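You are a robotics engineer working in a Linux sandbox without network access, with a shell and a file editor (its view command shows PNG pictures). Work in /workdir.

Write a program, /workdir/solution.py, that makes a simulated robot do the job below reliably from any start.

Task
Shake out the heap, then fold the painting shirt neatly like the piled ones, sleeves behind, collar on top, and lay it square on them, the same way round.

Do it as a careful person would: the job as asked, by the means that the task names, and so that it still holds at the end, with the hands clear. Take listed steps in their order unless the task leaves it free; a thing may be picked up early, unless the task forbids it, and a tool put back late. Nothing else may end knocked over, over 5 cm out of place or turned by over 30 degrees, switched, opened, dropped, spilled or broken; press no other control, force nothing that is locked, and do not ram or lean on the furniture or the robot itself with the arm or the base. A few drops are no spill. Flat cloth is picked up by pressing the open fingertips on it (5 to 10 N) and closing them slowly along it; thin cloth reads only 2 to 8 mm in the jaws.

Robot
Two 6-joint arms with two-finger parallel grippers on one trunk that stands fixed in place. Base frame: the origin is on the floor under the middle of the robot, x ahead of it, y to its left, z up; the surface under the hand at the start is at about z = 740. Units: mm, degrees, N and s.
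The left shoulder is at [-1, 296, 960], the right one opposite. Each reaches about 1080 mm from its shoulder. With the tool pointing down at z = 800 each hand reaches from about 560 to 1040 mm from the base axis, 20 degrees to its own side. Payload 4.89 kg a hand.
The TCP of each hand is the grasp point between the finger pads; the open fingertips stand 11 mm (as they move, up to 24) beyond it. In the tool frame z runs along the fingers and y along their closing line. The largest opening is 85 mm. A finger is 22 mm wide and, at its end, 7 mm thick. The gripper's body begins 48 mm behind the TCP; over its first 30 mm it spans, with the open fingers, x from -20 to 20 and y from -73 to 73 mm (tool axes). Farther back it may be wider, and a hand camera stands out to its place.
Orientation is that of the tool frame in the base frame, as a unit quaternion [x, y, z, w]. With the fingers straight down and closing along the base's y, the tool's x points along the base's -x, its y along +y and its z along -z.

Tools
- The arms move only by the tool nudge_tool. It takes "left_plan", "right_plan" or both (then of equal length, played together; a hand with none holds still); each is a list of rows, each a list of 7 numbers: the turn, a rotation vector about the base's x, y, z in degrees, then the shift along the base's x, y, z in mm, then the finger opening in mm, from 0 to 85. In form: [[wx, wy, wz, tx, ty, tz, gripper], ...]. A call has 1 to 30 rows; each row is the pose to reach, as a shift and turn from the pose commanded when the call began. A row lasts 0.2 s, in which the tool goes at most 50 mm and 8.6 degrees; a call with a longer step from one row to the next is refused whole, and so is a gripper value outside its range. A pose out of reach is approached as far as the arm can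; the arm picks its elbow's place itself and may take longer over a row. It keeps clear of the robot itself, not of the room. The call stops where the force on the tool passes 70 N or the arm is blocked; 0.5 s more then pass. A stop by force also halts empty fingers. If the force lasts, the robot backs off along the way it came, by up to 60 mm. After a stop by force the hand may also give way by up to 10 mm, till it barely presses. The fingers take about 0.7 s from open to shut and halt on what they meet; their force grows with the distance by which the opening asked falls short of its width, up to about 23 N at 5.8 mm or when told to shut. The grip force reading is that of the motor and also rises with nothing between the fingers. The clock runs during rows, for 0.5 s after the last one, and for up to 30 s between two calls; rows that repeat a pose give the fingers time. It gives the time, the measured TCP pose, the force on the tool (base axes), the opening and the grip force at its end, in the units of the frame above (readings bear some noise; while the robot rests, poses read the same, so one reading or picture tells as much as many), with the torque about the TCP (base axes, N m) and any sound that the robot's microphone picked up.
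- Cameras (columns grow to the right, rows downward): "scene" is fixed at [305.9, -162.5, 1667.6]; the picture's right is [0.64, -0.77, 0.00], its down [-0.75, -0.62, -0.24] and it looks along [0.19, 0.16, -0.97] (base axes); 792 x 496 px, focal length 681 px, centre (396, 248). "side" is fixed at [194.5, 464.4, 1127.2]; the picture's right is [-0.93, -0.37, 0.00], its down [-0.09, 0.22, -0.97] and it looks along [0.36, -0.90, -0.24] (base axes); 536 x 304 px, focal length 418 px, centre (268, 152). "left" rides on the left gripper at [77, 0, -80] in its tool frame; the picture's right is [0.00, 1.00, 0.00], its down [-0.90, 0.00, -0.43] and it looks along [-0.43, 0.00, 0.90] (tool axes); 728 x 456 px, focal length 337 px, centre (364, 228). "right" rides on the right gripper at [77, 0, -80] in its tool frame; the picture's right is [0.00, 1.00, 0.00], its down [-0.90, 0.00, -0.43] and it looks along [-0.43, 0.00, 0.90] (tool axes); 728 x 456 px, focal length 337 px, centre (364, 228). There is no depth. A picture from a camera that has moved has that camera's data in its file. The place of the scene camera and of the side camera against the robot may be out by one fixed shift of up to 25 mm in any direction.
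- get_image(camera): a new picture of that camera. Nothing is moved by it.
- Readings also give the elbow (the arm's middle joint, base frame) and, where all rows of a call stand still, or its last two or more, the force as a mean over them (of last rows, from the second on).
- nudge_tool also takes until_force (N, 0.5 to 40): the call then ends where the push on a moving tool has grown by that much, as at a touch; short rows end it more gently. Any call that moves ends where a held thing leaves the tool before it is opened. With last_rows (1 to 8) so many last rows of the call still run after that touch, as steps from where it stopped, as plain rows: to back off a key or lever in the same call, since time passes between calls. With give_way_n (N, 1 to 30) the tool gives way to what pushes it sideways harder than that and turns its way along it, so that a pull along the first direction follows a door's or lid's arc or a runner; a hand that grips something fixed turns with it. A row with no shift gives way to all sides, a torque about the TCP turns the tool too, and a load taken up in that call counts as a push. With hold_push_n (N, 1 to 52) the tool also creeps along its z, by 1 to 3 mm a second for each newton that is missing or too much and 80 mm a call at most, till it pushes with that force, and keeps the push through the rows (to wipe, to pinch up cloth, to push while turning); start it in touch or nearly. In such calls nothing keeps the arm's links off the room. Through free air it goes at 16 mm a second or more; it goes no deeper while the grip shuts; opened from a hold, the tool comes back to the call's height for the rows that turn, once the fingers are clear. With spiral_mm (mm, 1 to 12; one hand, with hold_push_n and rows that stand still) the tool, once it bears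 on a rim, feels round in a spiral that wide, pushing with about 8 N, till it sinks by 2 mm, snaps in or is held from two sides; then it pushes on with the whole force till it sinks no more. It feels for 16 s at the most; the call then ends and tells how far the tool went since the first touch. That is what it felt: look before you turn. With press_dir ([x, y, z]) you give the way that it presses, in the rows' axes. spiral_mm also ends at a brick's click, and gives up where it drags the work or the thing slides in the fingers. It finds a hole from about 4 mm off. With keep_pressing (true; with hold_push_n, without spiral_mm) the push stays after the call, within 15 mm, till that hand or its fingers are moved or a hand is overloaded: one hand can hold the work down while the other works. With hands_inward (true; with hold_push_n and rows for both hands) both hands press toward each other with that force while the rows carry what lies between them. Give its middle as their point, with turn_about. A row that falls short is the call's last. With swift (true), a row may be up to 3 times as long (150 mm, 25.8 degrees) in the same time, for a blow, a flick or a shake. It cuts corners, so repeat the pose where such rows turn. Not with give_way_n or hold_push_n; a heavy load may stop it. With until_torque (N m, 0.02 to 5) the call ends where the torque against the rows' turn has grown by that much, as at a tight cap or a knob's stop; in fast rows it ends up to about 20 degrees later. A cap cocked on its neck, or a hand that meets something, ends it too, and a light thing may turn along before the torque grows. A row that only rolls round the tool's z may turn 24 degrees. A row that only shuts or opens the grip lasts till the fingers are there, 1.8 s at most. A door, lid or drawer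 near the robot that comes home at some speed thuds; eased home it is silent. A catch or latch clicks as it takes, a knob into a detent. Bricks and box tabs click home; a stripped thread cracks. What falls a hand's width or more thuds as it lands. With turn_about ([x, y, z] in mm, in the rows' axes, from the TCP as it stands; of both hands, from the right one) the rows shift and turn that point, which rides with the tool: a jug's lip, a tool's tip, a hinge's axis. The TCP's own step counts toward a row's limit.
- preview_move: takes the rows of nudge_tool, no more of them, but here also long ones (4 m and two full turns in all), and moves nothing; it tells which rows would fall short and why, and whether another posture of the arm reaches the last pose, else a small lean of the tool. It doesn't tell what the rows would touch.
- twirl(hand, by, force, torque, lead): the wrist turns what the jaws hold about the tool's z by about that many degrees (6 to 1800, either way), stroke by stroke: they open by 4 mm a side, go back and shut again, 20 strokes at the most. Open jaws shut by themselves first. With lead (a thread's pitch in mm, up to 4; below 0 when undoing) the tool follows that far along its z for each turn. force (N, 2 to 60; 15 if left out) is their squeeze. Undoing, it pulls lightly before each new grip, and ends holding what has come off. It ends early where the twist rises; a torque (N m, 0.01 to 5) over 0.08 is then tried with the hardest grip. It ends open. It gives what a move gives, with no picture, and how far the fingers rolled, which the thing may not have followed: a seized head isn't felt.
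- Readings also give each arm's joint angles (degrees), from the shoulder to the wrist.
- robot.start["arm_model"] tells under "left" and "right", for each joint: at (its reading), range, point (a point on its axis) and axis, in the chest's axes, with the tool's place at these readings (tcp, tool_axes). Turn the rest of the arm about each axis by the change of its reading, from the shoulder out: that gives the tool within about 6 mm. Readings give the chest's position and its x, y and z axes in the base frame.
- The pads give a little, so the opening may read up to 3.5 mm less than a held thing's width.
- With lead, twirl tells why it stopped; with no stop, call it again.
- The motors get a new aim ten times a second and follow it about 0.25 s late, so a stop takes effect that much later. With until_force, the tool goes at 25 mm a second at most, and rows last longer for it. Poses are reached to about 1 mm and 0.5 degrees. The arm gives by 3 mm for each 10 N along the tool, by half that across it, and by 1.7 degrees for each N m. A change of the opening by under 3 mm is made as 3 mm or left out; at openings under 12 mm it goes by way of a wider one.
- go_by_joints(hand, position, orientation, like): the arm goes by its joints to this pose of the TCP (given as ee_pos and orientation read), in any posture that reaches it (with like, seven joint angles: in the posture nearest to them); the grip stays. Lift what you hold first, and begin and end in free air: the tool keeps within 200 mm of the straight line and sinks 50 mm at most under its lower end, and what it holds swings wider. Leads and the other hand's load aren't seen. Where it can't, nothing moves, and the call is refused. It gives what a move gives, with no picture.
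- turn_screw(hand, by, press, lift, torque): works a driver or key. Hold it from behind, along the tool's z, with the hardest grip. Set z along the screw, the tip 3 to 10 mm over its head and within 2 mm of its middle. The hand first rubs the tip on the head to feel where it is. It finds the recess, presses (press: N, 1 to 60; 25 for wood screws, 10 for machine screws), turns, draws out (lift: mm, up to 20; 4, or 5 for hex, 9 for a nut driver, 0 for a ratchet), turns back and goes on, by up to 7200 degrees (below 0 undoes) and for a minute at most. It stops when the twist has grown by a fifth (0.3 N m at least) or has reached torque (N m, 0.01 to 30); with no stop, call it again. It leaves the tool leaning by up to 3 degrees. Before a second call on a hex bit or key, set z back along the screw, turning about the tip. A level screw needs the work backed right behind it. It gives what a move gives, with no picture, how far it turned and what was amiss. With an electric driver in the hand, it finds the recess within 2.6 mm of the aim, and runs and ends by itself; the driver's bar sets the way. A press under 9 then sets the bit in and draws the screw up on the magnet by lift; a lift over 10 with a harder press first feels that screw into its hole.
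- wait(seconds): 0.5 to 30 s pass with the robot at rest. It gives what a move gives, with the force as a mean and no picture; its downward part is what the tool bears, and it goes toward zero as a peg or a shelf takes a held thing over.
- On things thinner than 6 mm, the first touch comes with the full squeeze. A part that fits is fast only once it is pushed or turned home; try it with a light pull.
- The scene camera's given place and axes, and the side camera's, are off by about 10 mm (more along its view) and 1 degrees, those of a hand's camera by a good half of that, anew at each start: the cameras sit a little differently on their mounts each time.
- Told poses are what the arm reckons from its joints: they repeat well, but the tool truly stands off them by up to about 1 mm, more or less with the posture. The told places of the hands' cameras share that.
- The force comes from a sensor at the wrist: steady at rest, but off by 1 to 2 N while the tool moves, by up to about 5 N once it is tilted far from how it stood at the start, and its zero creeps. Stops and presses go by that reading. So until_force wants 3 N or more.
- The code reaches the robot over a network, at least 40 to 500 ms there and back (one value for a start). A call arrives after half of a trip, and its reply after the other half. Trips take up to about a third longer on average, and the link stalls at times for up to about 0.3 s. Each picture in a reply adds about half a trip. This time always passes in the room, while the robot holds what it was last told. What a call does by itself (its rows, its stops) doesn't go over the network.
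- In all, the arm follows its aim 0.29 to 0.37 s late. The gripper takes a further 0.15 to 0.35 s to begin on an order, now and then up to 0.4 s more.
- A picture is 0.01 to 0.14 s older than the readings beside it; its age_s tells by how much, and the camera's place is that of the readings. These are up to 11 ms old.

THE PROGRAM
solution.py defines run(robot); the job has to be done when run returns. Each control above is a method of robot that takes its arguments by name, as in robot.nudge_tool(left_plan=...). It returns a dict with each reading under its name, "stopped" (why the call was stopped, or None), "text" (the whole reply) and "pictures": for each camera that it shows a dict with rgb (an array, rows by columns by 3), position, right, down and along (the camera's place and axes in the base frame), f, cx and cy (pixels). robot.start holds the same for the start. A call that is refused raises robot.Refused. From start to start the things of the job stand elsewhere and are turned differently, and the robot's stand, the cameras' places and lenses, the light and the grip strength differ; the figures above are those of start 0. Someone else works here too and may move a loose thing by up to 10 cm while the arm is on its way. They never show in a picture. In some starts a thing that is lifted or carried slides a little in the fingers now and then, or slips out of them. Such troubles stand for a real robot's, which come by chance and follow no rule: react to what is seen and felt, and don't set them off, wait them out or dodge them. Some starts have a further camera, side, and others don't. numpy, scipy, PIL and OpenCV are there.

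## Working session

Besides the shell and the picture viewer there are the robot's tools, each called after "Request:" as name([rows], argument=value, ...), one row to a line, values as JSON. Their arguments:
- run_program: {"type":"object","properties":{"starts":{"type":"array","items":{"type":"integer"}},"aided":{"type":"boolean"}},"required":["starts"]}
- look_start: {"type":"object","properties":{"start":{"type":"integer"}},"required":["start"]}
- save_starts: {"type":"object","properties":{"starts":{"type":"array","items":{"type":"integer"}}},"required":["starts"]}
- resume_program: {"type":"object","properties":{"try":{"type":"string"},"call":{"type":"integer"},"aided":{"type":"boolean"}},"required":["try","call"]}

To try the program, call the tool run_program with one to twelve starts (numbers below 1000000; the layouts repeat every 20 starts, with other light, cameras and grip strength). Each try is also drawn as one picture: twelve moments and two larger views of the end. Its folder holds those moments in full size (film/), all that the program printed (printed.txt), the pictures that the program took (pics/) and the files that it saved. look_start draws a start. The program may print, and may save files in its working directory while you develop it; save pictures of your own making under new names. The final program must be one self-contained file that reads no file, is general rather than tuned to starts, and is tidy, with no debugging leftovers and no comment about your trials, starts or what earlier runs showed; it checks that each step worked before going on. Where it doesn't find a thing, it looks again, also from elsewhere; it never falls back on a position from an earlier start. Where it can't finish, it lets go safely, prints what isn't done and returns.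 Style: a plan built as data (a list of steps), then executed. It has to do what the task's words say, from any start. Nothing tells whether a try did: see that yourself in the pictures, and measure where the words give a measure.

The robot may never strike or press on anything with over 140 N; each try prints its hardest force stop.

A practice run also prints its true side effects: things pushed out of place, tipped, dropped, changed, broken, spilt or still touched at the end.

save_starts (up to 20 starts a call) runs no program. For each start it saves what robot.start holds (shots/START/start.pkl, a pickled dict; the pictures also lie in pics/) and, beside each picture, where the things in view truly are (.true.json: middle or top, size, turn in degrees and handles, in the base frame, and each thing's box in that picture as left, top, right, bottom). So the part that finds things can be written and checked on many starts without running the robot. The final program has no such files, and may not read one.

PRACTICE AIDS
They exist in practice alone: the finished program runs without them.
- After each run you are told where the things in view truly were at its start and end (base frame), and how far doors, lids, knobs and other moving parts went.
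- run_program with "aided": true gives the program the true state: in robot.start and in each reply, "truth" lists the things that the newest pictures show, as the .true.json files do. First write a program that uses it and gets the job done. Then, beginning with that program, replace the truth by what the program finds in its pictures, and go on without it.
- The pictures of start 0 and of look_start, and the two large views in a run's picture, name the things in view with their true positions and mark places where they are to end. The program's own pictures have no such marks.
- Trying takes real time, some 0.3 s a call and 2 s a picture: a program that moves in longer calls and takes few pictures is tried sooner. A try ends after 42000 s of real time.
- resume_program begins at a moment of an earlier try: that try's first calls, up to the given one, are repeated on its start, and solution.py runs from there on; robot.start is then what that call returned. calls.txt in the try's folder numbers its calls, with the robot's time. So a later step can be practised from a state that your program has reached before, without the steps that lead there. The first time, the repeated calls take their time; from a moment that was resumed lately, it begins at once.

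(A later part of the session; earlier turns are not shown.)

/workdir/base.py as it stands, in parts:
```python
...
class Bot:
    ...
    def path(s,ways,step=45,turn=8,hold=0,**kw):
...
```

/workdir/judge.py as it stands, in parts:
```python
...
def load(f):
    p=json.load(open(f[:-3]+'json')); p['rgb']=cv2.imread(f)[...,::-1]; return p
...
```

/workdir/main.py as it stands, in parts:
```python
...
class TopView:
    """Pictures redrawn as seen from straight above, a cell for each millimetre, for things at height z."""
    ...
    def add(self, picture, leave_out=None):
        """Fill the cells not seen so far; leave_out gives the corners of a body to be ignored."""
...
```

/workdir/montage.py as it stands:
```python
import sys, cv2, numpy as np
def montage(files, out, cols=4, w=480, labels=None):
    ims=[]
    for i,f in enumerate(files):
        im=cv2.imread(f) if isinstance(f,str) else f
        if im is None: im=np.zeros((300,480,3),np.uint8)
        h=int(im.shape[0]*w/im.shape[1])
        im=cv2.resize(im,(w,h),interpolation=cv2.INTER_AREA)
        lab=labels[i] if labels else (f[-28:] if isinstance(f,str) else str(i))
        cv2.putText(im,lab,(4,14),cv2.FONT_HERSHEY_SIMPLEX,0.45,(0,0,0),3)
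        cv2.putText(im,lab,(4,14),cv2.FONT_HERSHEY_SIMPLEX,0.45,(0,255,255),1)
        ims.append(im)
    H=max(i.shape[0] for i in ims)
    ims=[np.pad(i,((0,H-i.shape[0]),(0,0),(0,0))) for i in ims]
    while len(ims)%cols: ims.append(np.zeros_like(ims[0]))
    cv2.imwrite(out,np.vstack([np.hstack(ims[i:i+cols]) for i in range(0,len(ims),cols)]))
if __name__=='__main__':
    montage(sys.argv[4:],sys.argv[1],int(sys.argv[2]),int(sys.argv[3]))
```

Request:
run_program(starts=[2012,2033,2054,2075,2096,2117,2138,2159,2169,2187,2202,2231])

```text
start 2012: the program ran to its end; ended at 199 s after 122 calls; force stops 0; side effects: none; picture: runs/033_start2012/film.png
truly, at the start (base frame, mm): yellow painting shirt middle [423.0, -61.0, 772.0], its own corners (two of the hem, then the upper outer ends) [[344.0, -65.0, 741.0], [416.0, -57.0, 741.0], [472.0, -159.0, 741.0], [368.0, 16.0, 741.0]], the middle of its top edge [507.0, -83.0, 745.0], 20% lying open; folded painting shirt middle [400.0, -414.0, 771.0], turned -95.0 degrees; folded painting shirt middle [410.0, -416.0, 750.0], turned -98.0 degrees
truly, at the end (base frame, mm): yellow painting shirt middle [392.0, -409.0, 795.0], its own corners (two of the hem, then the upper outer ends) [[496.0, -392.0, 791.0], [488.0, -443.0, 794.0], [390.0, -454.0, 794.0], [390.0, -360.0, 794.0]], the middle of its top edge [495.0, -424.0, 789.0], 26% lying open; folded painting shirt middle [404.0, -414.0, 771.0], turned -95.0 degrees; folded painting shirt middle [414.0, -416.0, 750.0], turned -98.0 degrees

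start 2033: the program ran to its end; ended at 234 s after 132 calls; force stops 0; side effects: none; picture: runs/033_start2033/film.png
truly, at the start (base frame, mm): yellow painting shirt middle [423.0, -111.0, 772.0], its own corners (two of the hem, then the upper outer ends) [[344.0, -115.0, 741.0], [416.0, -107.0, 741.0], [472.0, -209.0, 741.0], [368.0, -34.0, 741.0]], the middle of its top edge [507.0, -133.0, 745.0], 20% lying open; folded painting shirt middle [356.0, -520.0, 771.0], turned -69.0 degrees; folded painting shirt middle [364.0, -512.0, 750.0], turned -72.0 degrees
truly, at the end (base frame, mm): yellow painting shirt middle [323.0, -513.0, 799.0], its own corners (two of the hem, then the upper outer ends) [[399.0, -449.0, 786.0], [259.0, -452.0, 754.0], [392.0, -574.0, 784.0], [330.0, -487.0, 799.0]], the middle of its top edge [445.0, -485.0, 783.0], 28% lying open; folded painting shirt middle [356.0, -520.0, 771.0], turned -69.0 degrees; folded painting shirt middle [364.0, -512.0, 750.0], turned -72.0 degrees

start 2054: the program ran to its end; ended at 264 s after 152 calls; force stops 0; side effects: none; picture: runs/033_start2054/film.png
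truly, at the start (base frame, mm): yellow painting shirt middle [417.0, -29.0, 772.0], its own corners (two of the hem, then the upper outer ends) [[496.0, -24.0, 741.0], [424.0, -33.0, 741.0], [368.0, 69.0, 741.0], [472.0, -106.0, 741.0]], the middle of its top edge [333.0, -7.0, 745.0], 20% lying open; folded painting shirt middle [369.0, -368.0, 771.0], turned -78.0 degrees; folded painting shirt middle [380.0, -356.0, 750.0], turned -81.0 degrees
truly, at the end (base frame, mm): yellow painting shirt middle [354.0, -372.0, 794.0], its own corners (two of the hem, then the upper outer ends) [[442.0, -307.0, 791.0], [462.0, -384.0, 791.0], [356.0, -419.0, 798.0], [349.0, -324.0, 790.0]], the middle of its top edge [458.0, -345.0, 785.0], 27% lying open; folded painting shirt middle [372.0, -367.0, 771.0], turned -78.0 degrees; folded painting shirt middle [383.0, -355.0, 750.0], turned -81.0 degrees

start 2075: the program ran to its end; ended at 313 s after 162 calls; force stops 0; side effects: none; picture: runs/033_start2075/film.png
truly, at the start (base frame, mm): yellow painting shirt middle [417.0, -129.0, 772.0], its own corners (two of the hem, then the upper outer ends) [[496.0, -124.0, 741.0], [424.0, -133.0, 741.0], [368.0, -31.0, 741.0], [472.0, -206.0, 741.0]], the middle of its top edge [333.0, -107.0, 745.0], 20% lying open; folded painting shirt middle [408.0, -458.0, 771.0], turned -80.0 degrees; folded painting shirt middle [419.0, -446.0, 750.0], turned -82.0 degrees
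truly, at the end (base frame, mm): yellow painting shirt middle [395.0, -457.0, 795.0], its own corners (two of the hem, then the upper outer ends) [[477.0, -395.0, 795.0], [507.0, -481.0, 788.0], [401.0, -495.0, 789.0], [385.0, -405.0, 790.0]], the middle of its top edge [503.0, -431.0, 783.0], 29% lying open; folded painting shirt middle [412.0, -456.0, 771.0], turned -80.0 degrees; folded painting shirt middle [423.0, -445.0, 750.0], turned -83.0 degrees

start 2096: the program ran to its end; ended at 308 s after 191 calls; force stops 0; side effects: none; picture: runs/033_start2096/film.png
truly, at the start (base frame, mm): yellow painting shirt middle [417.0, -129.0, 772.0], its own corners (two of the hem, then the upper outer ends) [[496.0, -124.0, 741.0], [424.0, -133.0, 741.0], [368.0, -31.0, 741.0], [472.0, -206.0, 741.0]], the middle of its top edge [333.0, -107.0, 745.0], 20% lying open; folded painting shirt middle [416.0, -636.0, 771.0], turned -98.0 degrees; folded painting shirt middle [426.0, -640.0, 750.0], turned -101.0 degrees
truly, at the end (base frame, mm): yellow painting shirt middle [401.0, -626.0, 795.0], its own corners (two of the hem, then the upper outer ends) [[496.0, -572.0, 796.0], [461.0, -722.0, 788.0], [401.0, -673.0, 788.0], [398.0, -571.0, 794.0]], the middle of its top edge [510.0, -649.0, 785.0], 29% lying open; folded painting shirt middle [413.0, -631.0, 771.0], turned -100.0 degrees; folded painting shirt middle [422.0, -637.0, 750.0], turned -101.0 degrees

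start 2117: the program ran to its end; ended at 278 s after 162 calls; force stops 0; side effects: none; picture: runs/033_start2117/film.png
truly, at the start (base frame, mm): yellow painting shirt middle [417.0, -129.0, 772.0], its own corners (two of the hem, then the upper outer ends) [[496.0, -124.0, 741.0], [424.0, -133.0, 741.0], [368.0, -31.0, 741.0], [472.0, -206.0, 741.0]], the middle of its top edge [333.0, -107.0, 745.0], 20% lying open; folded painting shirt middle [358.0, -544.0, 771.0], turned -75.0 degrees; folded painting shirt middle [368.0, -532.0, 750.0], turned -77.0 degrees
truly, at the end (base frame, mm): yellow painting shirt middle [341.0, -544.0, 794.0], its own corners (two of the hem, then the upper outer ends) [[429.0, -472.0, 792.0], [438.0, -558.0, 795.0], [337.0, -528.0, 786.0], [321.0, -504.0, 791.0]], the middle of its top edge [439.0, -515.0, 788.0], 29% lying open; folded painting shirt middle [362.0, -543.0, 771.0], turned -75.0 degrees; folded painting shirt middle [372.0, -531.0, 750.0], turned -77.0 degrees

start 2138: the program ran to its end; ended at 307 s after 188 calls; force stops 0; side effects: none; picture: runs/033_start2138/film.png
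truly, at the start (base frame, mm): yellow painting shirt middle [417.0, -229.0, 772.0], its own corners (two of the hem, then the upper outer ends) [[496.0, -224.0, 741.0], [424.0, -233.0, 741.0], [368.0, -131.0, 741.0], [472.0, -306.0, 741.0]], the middle of its top edge [333.0, -207.0, 745.0], 20% lying open; folded painting shirt middle [400.0, -629.0, 771.0], turned -80.0 degrees; folded painting shirt middle [411.0, -617.0, 750.0], turned -82.0 degrees
truly, at the end (base frame, mm): yellow painting shirt middle [370.0, -622.0, 795.0], its own corners (two of the hem, then the upper outer ends) [[438.0, -543.0, 790.0], [468.0, -662.0, 788.0], [389.0, -689.0, 795.0], [360.0, -593.0, 800.0]], the middle of its top edge [486.0, -607.0, 783.0], 28% lying open; folded painting shirt middle [397.0, -624.0, 771.0], turned -81.0 degrees; folded painting shirt middle [408.0, -615.0, 750.0], turned -82.0 degrees

start 2159: the program ran to its end; ended at 393 s after 182 calls; force stops 0; side effects: none; picture: runs/033_start2159/film.png
truly, at the start (base frame, mm): yellow painting shirt middle [417.0, -229.0, 772.0], its own corners (two of the hem, then the upper outer ends) [[496.0, -224.0, 741.0], [424.0, -233.0, 741.0], [368.0, -131.0, 741.0], [472.0, -306.0, 741.0]], the middle of its top edge [333.0, -207.0, 745.0], 20% lying open; folded painting shirt middle [374.0, -635.0, 771.0], turned -118.0 degrees; folded painting shirt middle [383.0, -632.0, 750.0], turned -120.0 degrees
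truly, at the end (base frame, mm): yellow painting shirt middle [365.0, -622.0, 794.0], its own corners (two of the hem, then the upper outer ends) [[477.0, -619.0, 797.0], [415.0, -726.0, 790.0], [347.0, -670.0, 798.0], [361.0, -578.0, 795.0]], the middle of its top edge [464.0, -664.0, 786.0], 28% lying open; folded painting shirt middle [388.0, -634.0, 771.0], turned -114.0 degrees; folded painting shirt middle [395.0, -631.0, 750.0], turned -115.0 degrees

start 2169: the program ran to its end; ended at 265 s after 151 calls; force stops 0; side effects: none; picture: runs/033_start2169/film.png
truly, at the start (base frame, mm): yellow painting shirt middle [417.0, -129.0, 772.0], its own corners (two of the hem, then the upper outer ends) [[496.0, -124.0, 741.0], [424.0, -133.0, 741.0], [368.0, -31.0, 741.0], [472.0, -206.0, 741.0]], the middle of its top edge [333.0, -107.0, 745.0], 20% lying open; folded painting shirt middle [329.0, -493.0, 771.0], turned -82.0 degrees; folded painting shirt middle [341.0, -483.0, 750.0], turned -85.0 degrees
truly, at the end (base frame, mm): yellow painting shirt middle [313.0, -491.0, 795.0], its own corners (two of the hem, then the upper outer ends) [[408.0, -443.0, 791.0], [418.0, -520.0, 793.0], [322.0, -538.0, 796.0], [313.0, -448.0, 789.0]], the middle of its top edge [416.0, -477.0, 789.0], 27% lying open; folded painting shirt middle [334.0, -493.0, 771.0], turned -82.0 degrees; folded painting shirt middle [345.0, -482.0, 750.0], turned -85.0 degrees

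start 2187: the program ran to its end; ended at 188 s after 122 calls; force stops 0; side effects: none; picture: runs/033_start2187/film.png
truly, at the start (base frame, mm): yellow painting shirt middle [423.0, -111.0, 772.0], its own corners (two of the hem, then the upper outer ends) [[344.0, -115.0, 741.0], [416.0, -107.0, 741.0], [472.0, -209.0, 741.0], [368.0, -34.0, 741.0]], the middle of its top edge [507.0, -133.0, 745.0], 20% lying open; folded painting shirt middle [356.0, -473.0, 771.0], turned -92.0 degrees; folded painting shirt middle [366.0, -472.0, 750.0], turned -95.0 degrees
truly, at the end (base frame, mm): yellow painting shirt middle [353.0, -474.0, 794.0], its own corners (two of the hem, then the upper outer ends) [[462.0, -425.0, 794.0], [452.0, -500.0, 790.0], [349.0, -531.0, 790.0], [350.0, -436.0, 789.0]], the middle of its top edge [457.0, -476.0, 789.0], 27% lying open; folded painting shirt middle [358.0, -473.0, 771.0], turned -92.0 degrees; folded painting shirt middle [368.0, -472.0, 750.0], turned -95.0 degrees

start 2202: the program ran to its end; ended at 272 s after 152 calls; force stops 0; side effects: none; picture: runs/033_start2202/film.png
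truly, at the start (base frame, mm): yellow painting shirt middle [417.0, -129.0, 772.0], its own corners (two of the hem, then the upper outer ends) [[496.0, -124.0, 741.0], [424.0, -133.0, 741.0], [368.0, -31.0, 741.0], [472.0, -206.0, 741.0]], the middle of its top edge [333.0, -107.0, 745.0], 20% lying open; folded painting shirt middle [403.0, -513.0, 771.0], turned -56.0 degrees; folded painting shirt middle [408.0, -508.0, 750.0], turned -59.0 degrees
truly, at the end (base frame, mm): yellow painting shirt middle [399.0, -509.0, 794.0], its own corners (two of the hem, then the upper outer ends) [[469.0, -418.0, 795.0], [504.0, -479.0, 797.0], [422.0, -552.0, 796.0], [364.0, -483.0, 793.0]], the middle of its top edge [475.0, -450.0, 787.0], 28% lying open; folded painting shirt middle [407.0, -510.0, 771.0], turned -57.0 degrees; folded painting shirt middle [412.0, -505.0, 750.0], turned -59.0 degrees

start 2231: the program ran to its end; ended at 666 s after 402 calls; force stops 0; side effects: none; picture: runs/033_start2231/film.png
truly, at the start (base frame, mm): yellow painting shirt middle [423.0, -111.0, 772.0], its own corners (two of the hem, then the upper outer ends) [[344.0, -115.0, 741.0], [416.0, -107.0, 741.0], [472.0, -209.0, 741.0], [368.0, -34.0, 741.0]], the middle of its top edge [507.0, -133.0, 745.0], 20% lying open; folded painting shirt middle [405.0, -538.0, 771.0], turned -121.0 degrees; folded painting shirt middle [414.0, -535.0, 750.0], turned -123.0 degrees
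truly, at the end (base frame, mm): yellow painting shirt middle [395.0, -528.0, 794.0], its own corners (two of the hem, then the upper outer ends) [[498.0, -531.0, 795.0], [465.0, -591.0, 790.0], [390.0, -586.0, 793.0], [417.0, -490.0, 798.0]], the middle of its top edge [496.0, -572.0, 787.0], 27% lying open; folded painting shirt middle [423.0, -540.0, 771.0], turned -116.0 degrees; folded painting shirt middle [430.0, -538.0, 750.0], turned -118.0 degrees
```

```bash
cd /workdir; for d in runs/033_*; do mkdir -p keep/$(basename $d)/pics; cp $d/pics/*_right.* keep/$(basename $d)/pics/; cp $d/calls.txt $d/printed.txt $d/film.png keep/$(basename $d)/; done; python3 judge.py 033
```

```text
033_start2012 dots +0 +1 turn -2.4 u 8..221 v -91..95 size 214x185 collar 0.61 printed: ''
033_start2033 dots -9 +5 turn -4.5 u 12..245 v -91..99 size 233x190 collar 0.54 printed: ''
033_start2054 dots +4 -4 turn +0.1 u 8..228 v -94..91 size 220x186 collar 0.72 printed: ''
033_start2075 dots -4 -4 turn +2.6 u 3..230 v -99..97 size 227x195 collar 0.80 printed: ''
033_start2096 dots -9 +1 turn +2.6 u 1..229 v -107..100 size 228x207 collar 0.69 printed: ''
033_start2117 dots +6 +10 turn -1.1 u 7..227 v -101..104 size 220x205 collar 0.79 printed: ''
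033_start2138 dots -3 +5 turn -0.2 u 10..238 v -89..105 size 228x194 collar 0.66 printed: ''
033_start2159 dots +8 -2 turn +1.6 u 9..234 v -98..100 size 225x199 collar 0.78 printed: ''
033_start2169 dots +9 +5 turn -1.8 u 5..229 v -89..98 size 224x187 collar 0.83 printed: ''
033_start2187 dots -6 -1 turn +0.8 u -0..218 v -101..92 size 218x192 collar 0.74 printed: ''
033_start2202 dots -8 +5 turn -2.3 u 4..214 v -89..96 size 210x185 collar 0.69 printed: ''
033_start2231 dots +7 +7 turn +0.8 u 7..239 v -92..95 size 232x187 collar 0.67 printed: ''
```

View /workdir/tmp/m.png

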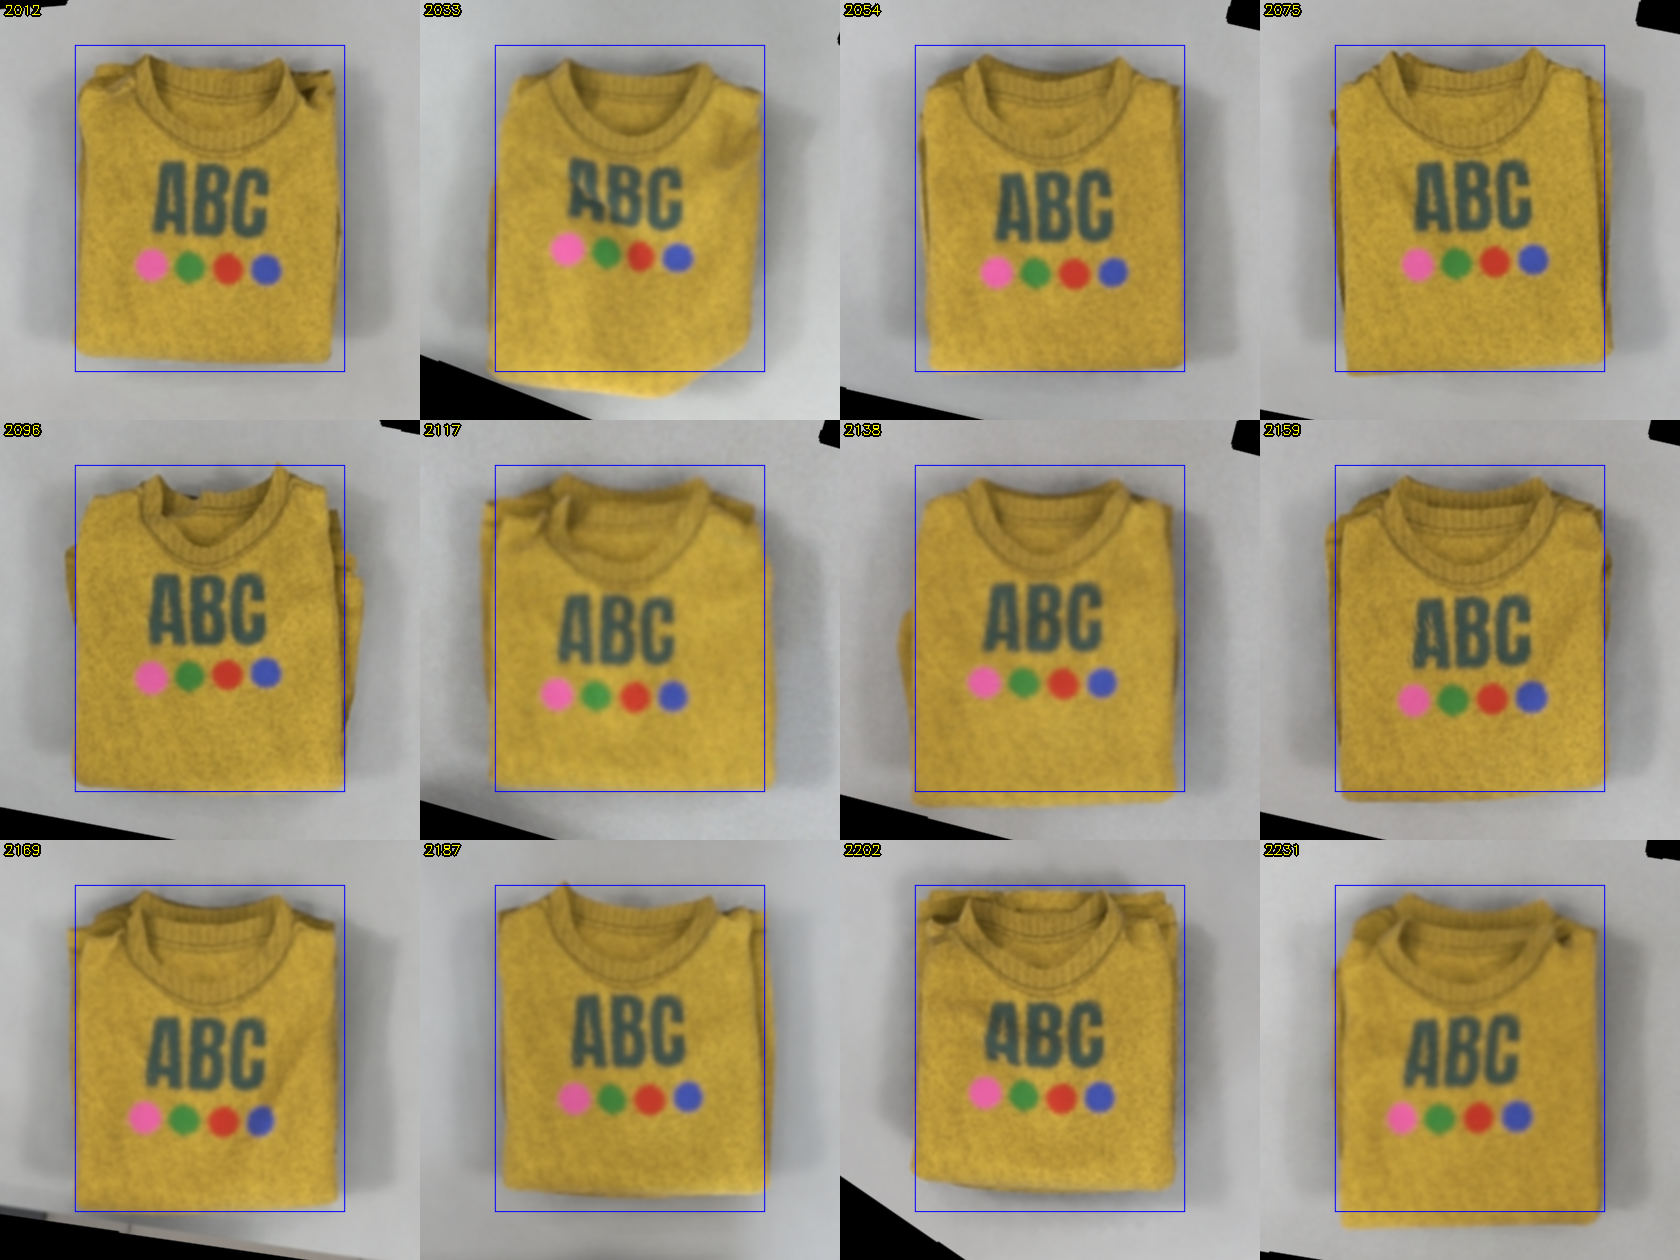

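```bash
cd /workdir && cat > tops.py <<'EOF'
import sys
from judge import *
def tops(d):
    out=[]
    for f in sorted(glob.glob(d+'/pics/*_right.png'))[8:]:
        p=json.load(open(f[:-3]+'json'))
        if p['position'][2]>1260 and abs(p['position'][0]-325)<4: out.append(f)
    return out
def draw(f,big=False):
    v=TopView(np.zeros(6),750).add(load(f))
    r=v.rgb[650:1250,100:700] if big else v.rgb[790:1130,140:480]
    im=np.clip(r[...,::-1],0,255).astype(np.uint8).transpose(1,0,2)[::-1,::-1]
    n='tmp/q'+f.split('start')[1].split('/')[0]+'_'+f.split('/')[-1][:3]+'.png'; cv2.imwrite(n,im); return n
if __name__=='__main__':
    out=[]
    for a in sys.argv[1:]:
        n,k=a.split(':'); out+=[draw(f) for f in tops(glob.glob(f'keep/*_start{n}')[0])[-int(k):]]
    montage(out,'tmp/m.png',5,340,[o[5:-4] for o in out])
EOF
python3 tops.py 2033:3 2096:3 2138:3 2075:2 2117:2 2012:1 2054:1 2159:1 2169:1 2187:1 2202:1 2231:1
```

```text
(no output)
```

View /workdir/tmp/m.png

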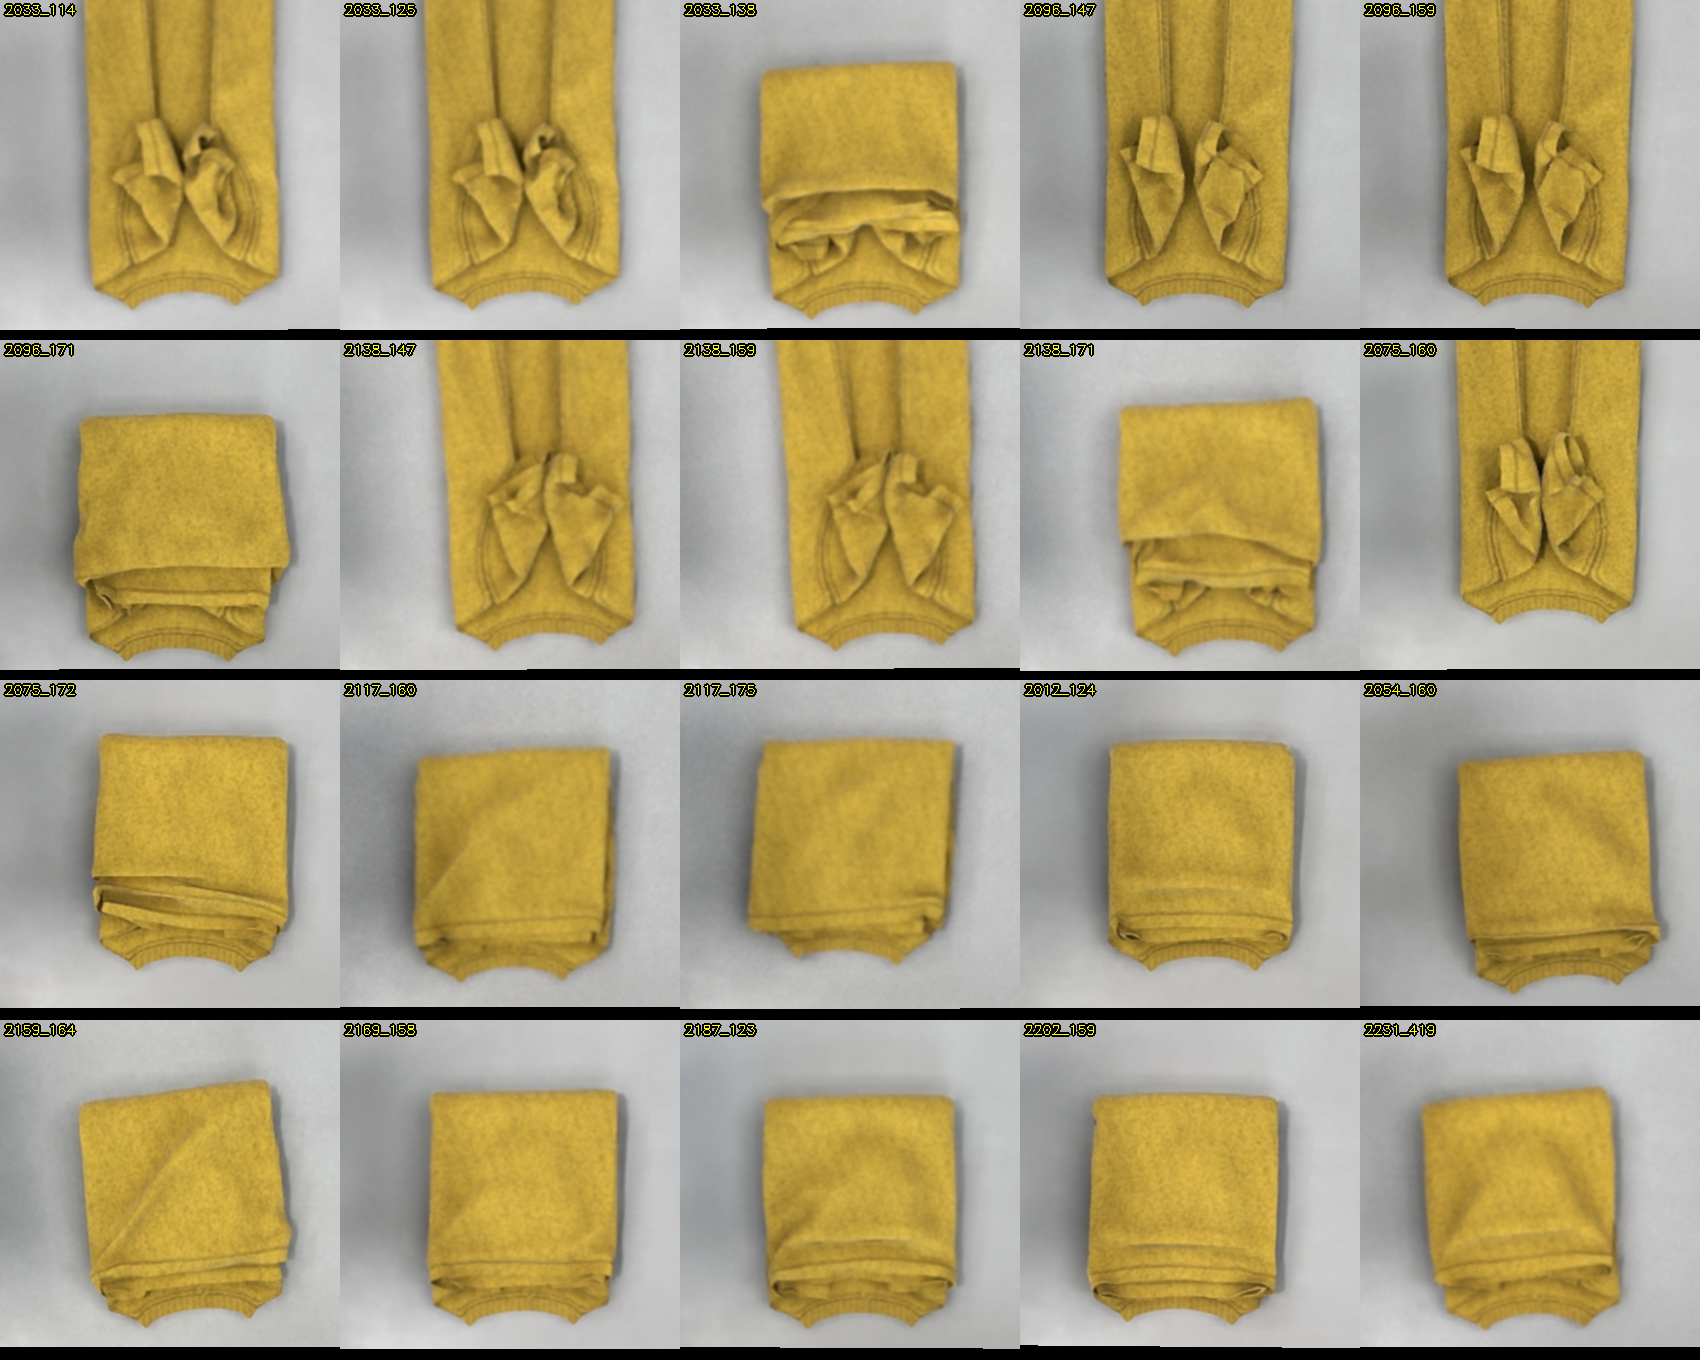

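```bash
cd /workdir && cat > hems.py <<'EOF'
from tops import *
def looks(d):
    fs=sorted(glob.glob(d+'/pics/*_right.png'))[8:]; no=lambda f:int(os.path.basename(f)[:3]); out=[]
    for f in tops(d):
        grp=[f]
        for x in fs[fs.index(f)+1:]:
            if no(x)-no(grp[-1])<=2 and json.load(open(x[:-3]+'json'))['position'][2]>1260: grp.append(x)
            else: break
        out.append(grp)
    return out
def drawg(grp,box):
    v=TopView(np.zeros(6),747)
    for f in grp: v.add(load(f))
    r=v.rgb[box[0]:box[1],box[2]:box[3]]
    im=np.clip(r[...,::-1],0,255).astype(np.uint8).transpose(1,0,2)[::-1,::-1]
    f=grp[0]; n='tmp/q'+f.split('start')[1].split('/')[0]+'_'+f.split('/')[-1][:3]+'.png'; cv2.imwrite(n,im); return n
if __name__=='__main__':
    out=[]
    for n in (2033,2096,2138,2075):
        out+=[drawg(g_,(810,1090,540,680)) for g_ in looks(f'keep/033_start{n}')[-3:-1]]
    for n in (2012,2169,2187,2202):
        out+=[drawg(g_,(810,1090,540,680)) for g_ in looks(f'keep/033_start{n}')[-2:-1]]
    montage(out,'tmp/m.png',4,450,[o[5:-4] for o in out])
    out=[drawg(g_,(650,1250,100,700)) for g_ in looks('keep/033_start2231')]
    montage(out,'tmp/m2.png',8,220,[o[10:-4] for o in out])
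EOF
python3 hems.py; sed -n '92,112p' keep/033_start2033/calls.txt | tr '\n' ';'
```

```text
92 157.8 s preview_move;93 159.9 s nudge_tool;94 161.2 s nudge_tool;95 164.5 s nudge_tool;96 165.5 s nudge_tool;97 167.8 s nudge_tool;98 170.2 s nudge_tool;99 172.1 s nudge_tool;100 172.4 s get_image;101 174.8 s nudge_tool;102 175.0 s preview_move;103 177.3 s nudge_tool;104 178.6 s nudge_tool;105 181.7 s nudge_tool;106 181.9 s preview_move;107 186.0 s nudge_tool;108 188.3 s nudge_tool;109 190.3 s nudge_tool;110 192.2 s nudge_tool;111 192.5 s get_image;112 193.1 s preview_move;
```

View /workdir/tmp/m.png

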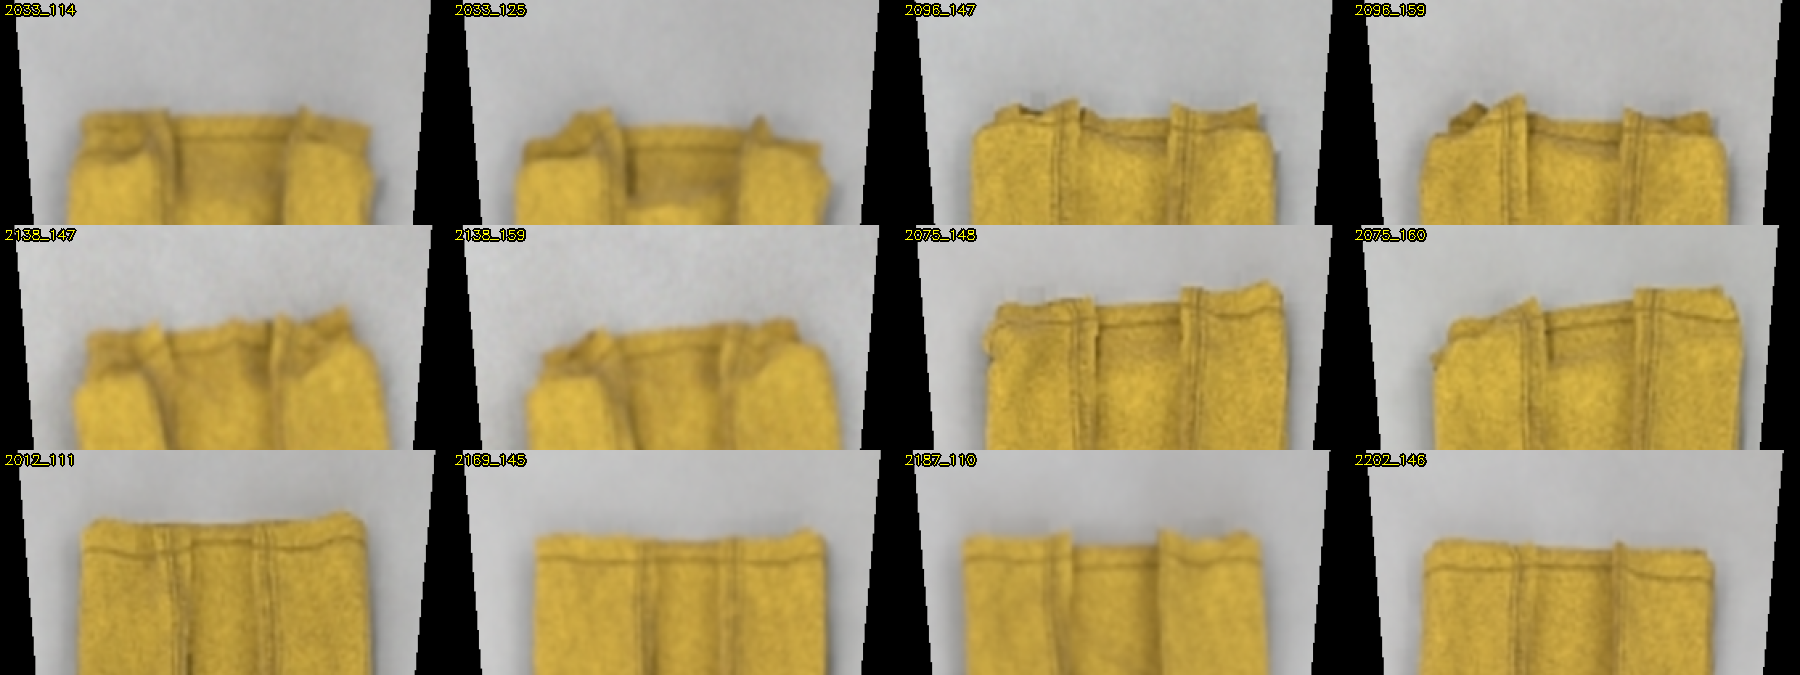

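View /workdir/tmp/m2.png

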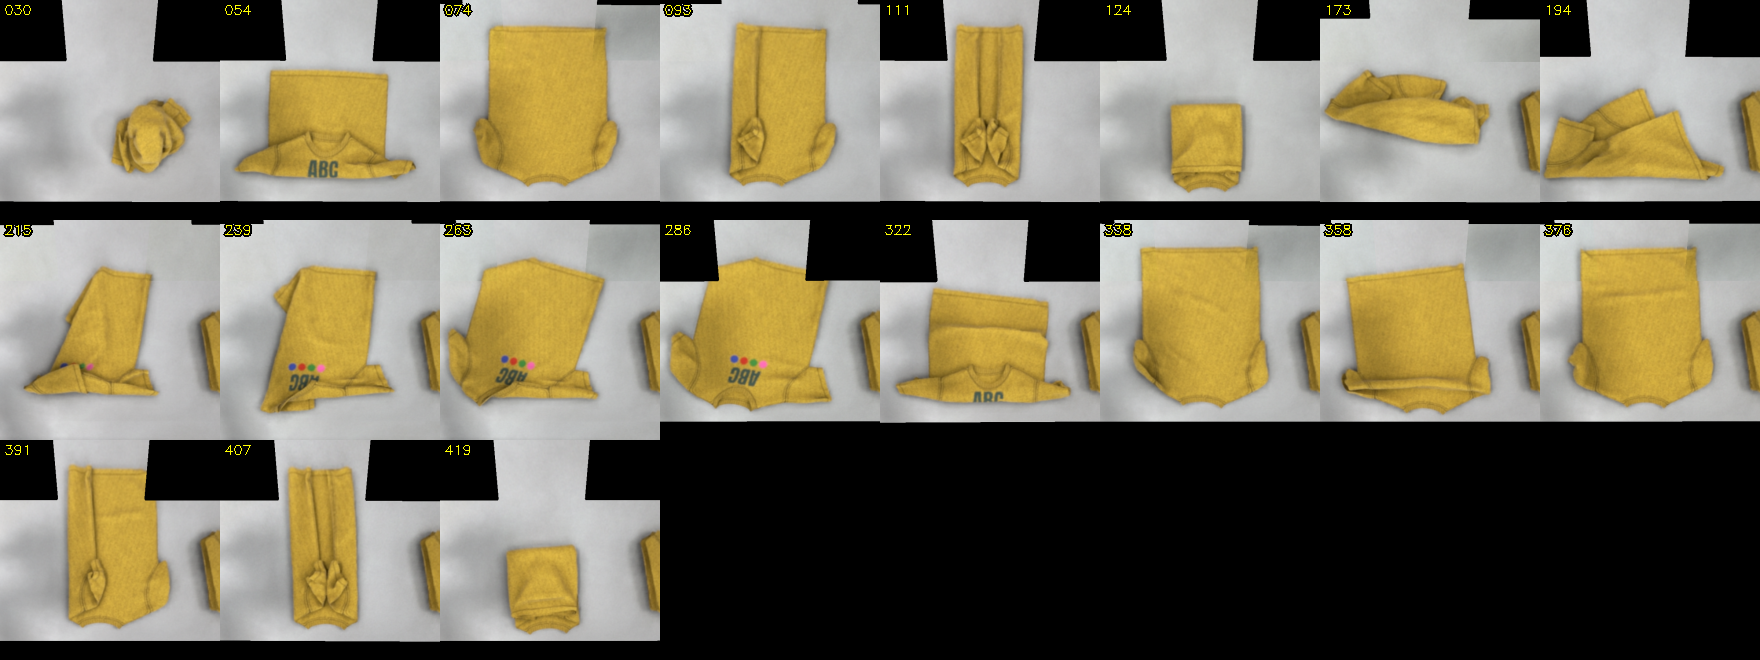

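```bash
cd /workdir && python3 - <<'EOF'
from hems import *
out=[]
for n in (2033,2096,2138,2075):
    out+=[drawg(g_,(680,1220,140,680)) for g_ in looks(f'keep/033_start{n}')[-6:-3]]
for n in (2169,2202):
    out+=[drawg(g_,(680,1220,140,680)) for g_ in looks(f'keep/033_start{n}')[-5:-2]]
montage(out,'tmp/m.png',6,320,[o[5:-4] for o in out])
EOF
awk '$1>=122 && $1<=150' keep/033_start2231/calls.txt | sed 's/nudge_tool/n/;s/preview_move/p/;s/get_image/IMG/' | tr '\n' ';'
```

```text
122 171.8 s p;123 173.8 s n;124 173.8 s IMG;125 176.3 s n;126 176.4 s p;127 178.1 s n;128 179.2 s n;129 186.2 s n;130 189.4 s n;131 192.2 s n;132 192.3 s p;133 196.6 s n;134 199.0 s n;135 201.7 s n;136 203.8 s n;137 207.9 s n;138 210.6 s n;139 213.1 s n;140 213.1 s p;141 214.7 s n;142 214.7 s IMG;143 217.0 s n;144 217.0 s IMG;145 218.6 s n;146 218.6 s IMG;147 220.7 s n;148 220.9 s p;149 222.4 s n;150 223.5 s n;
```

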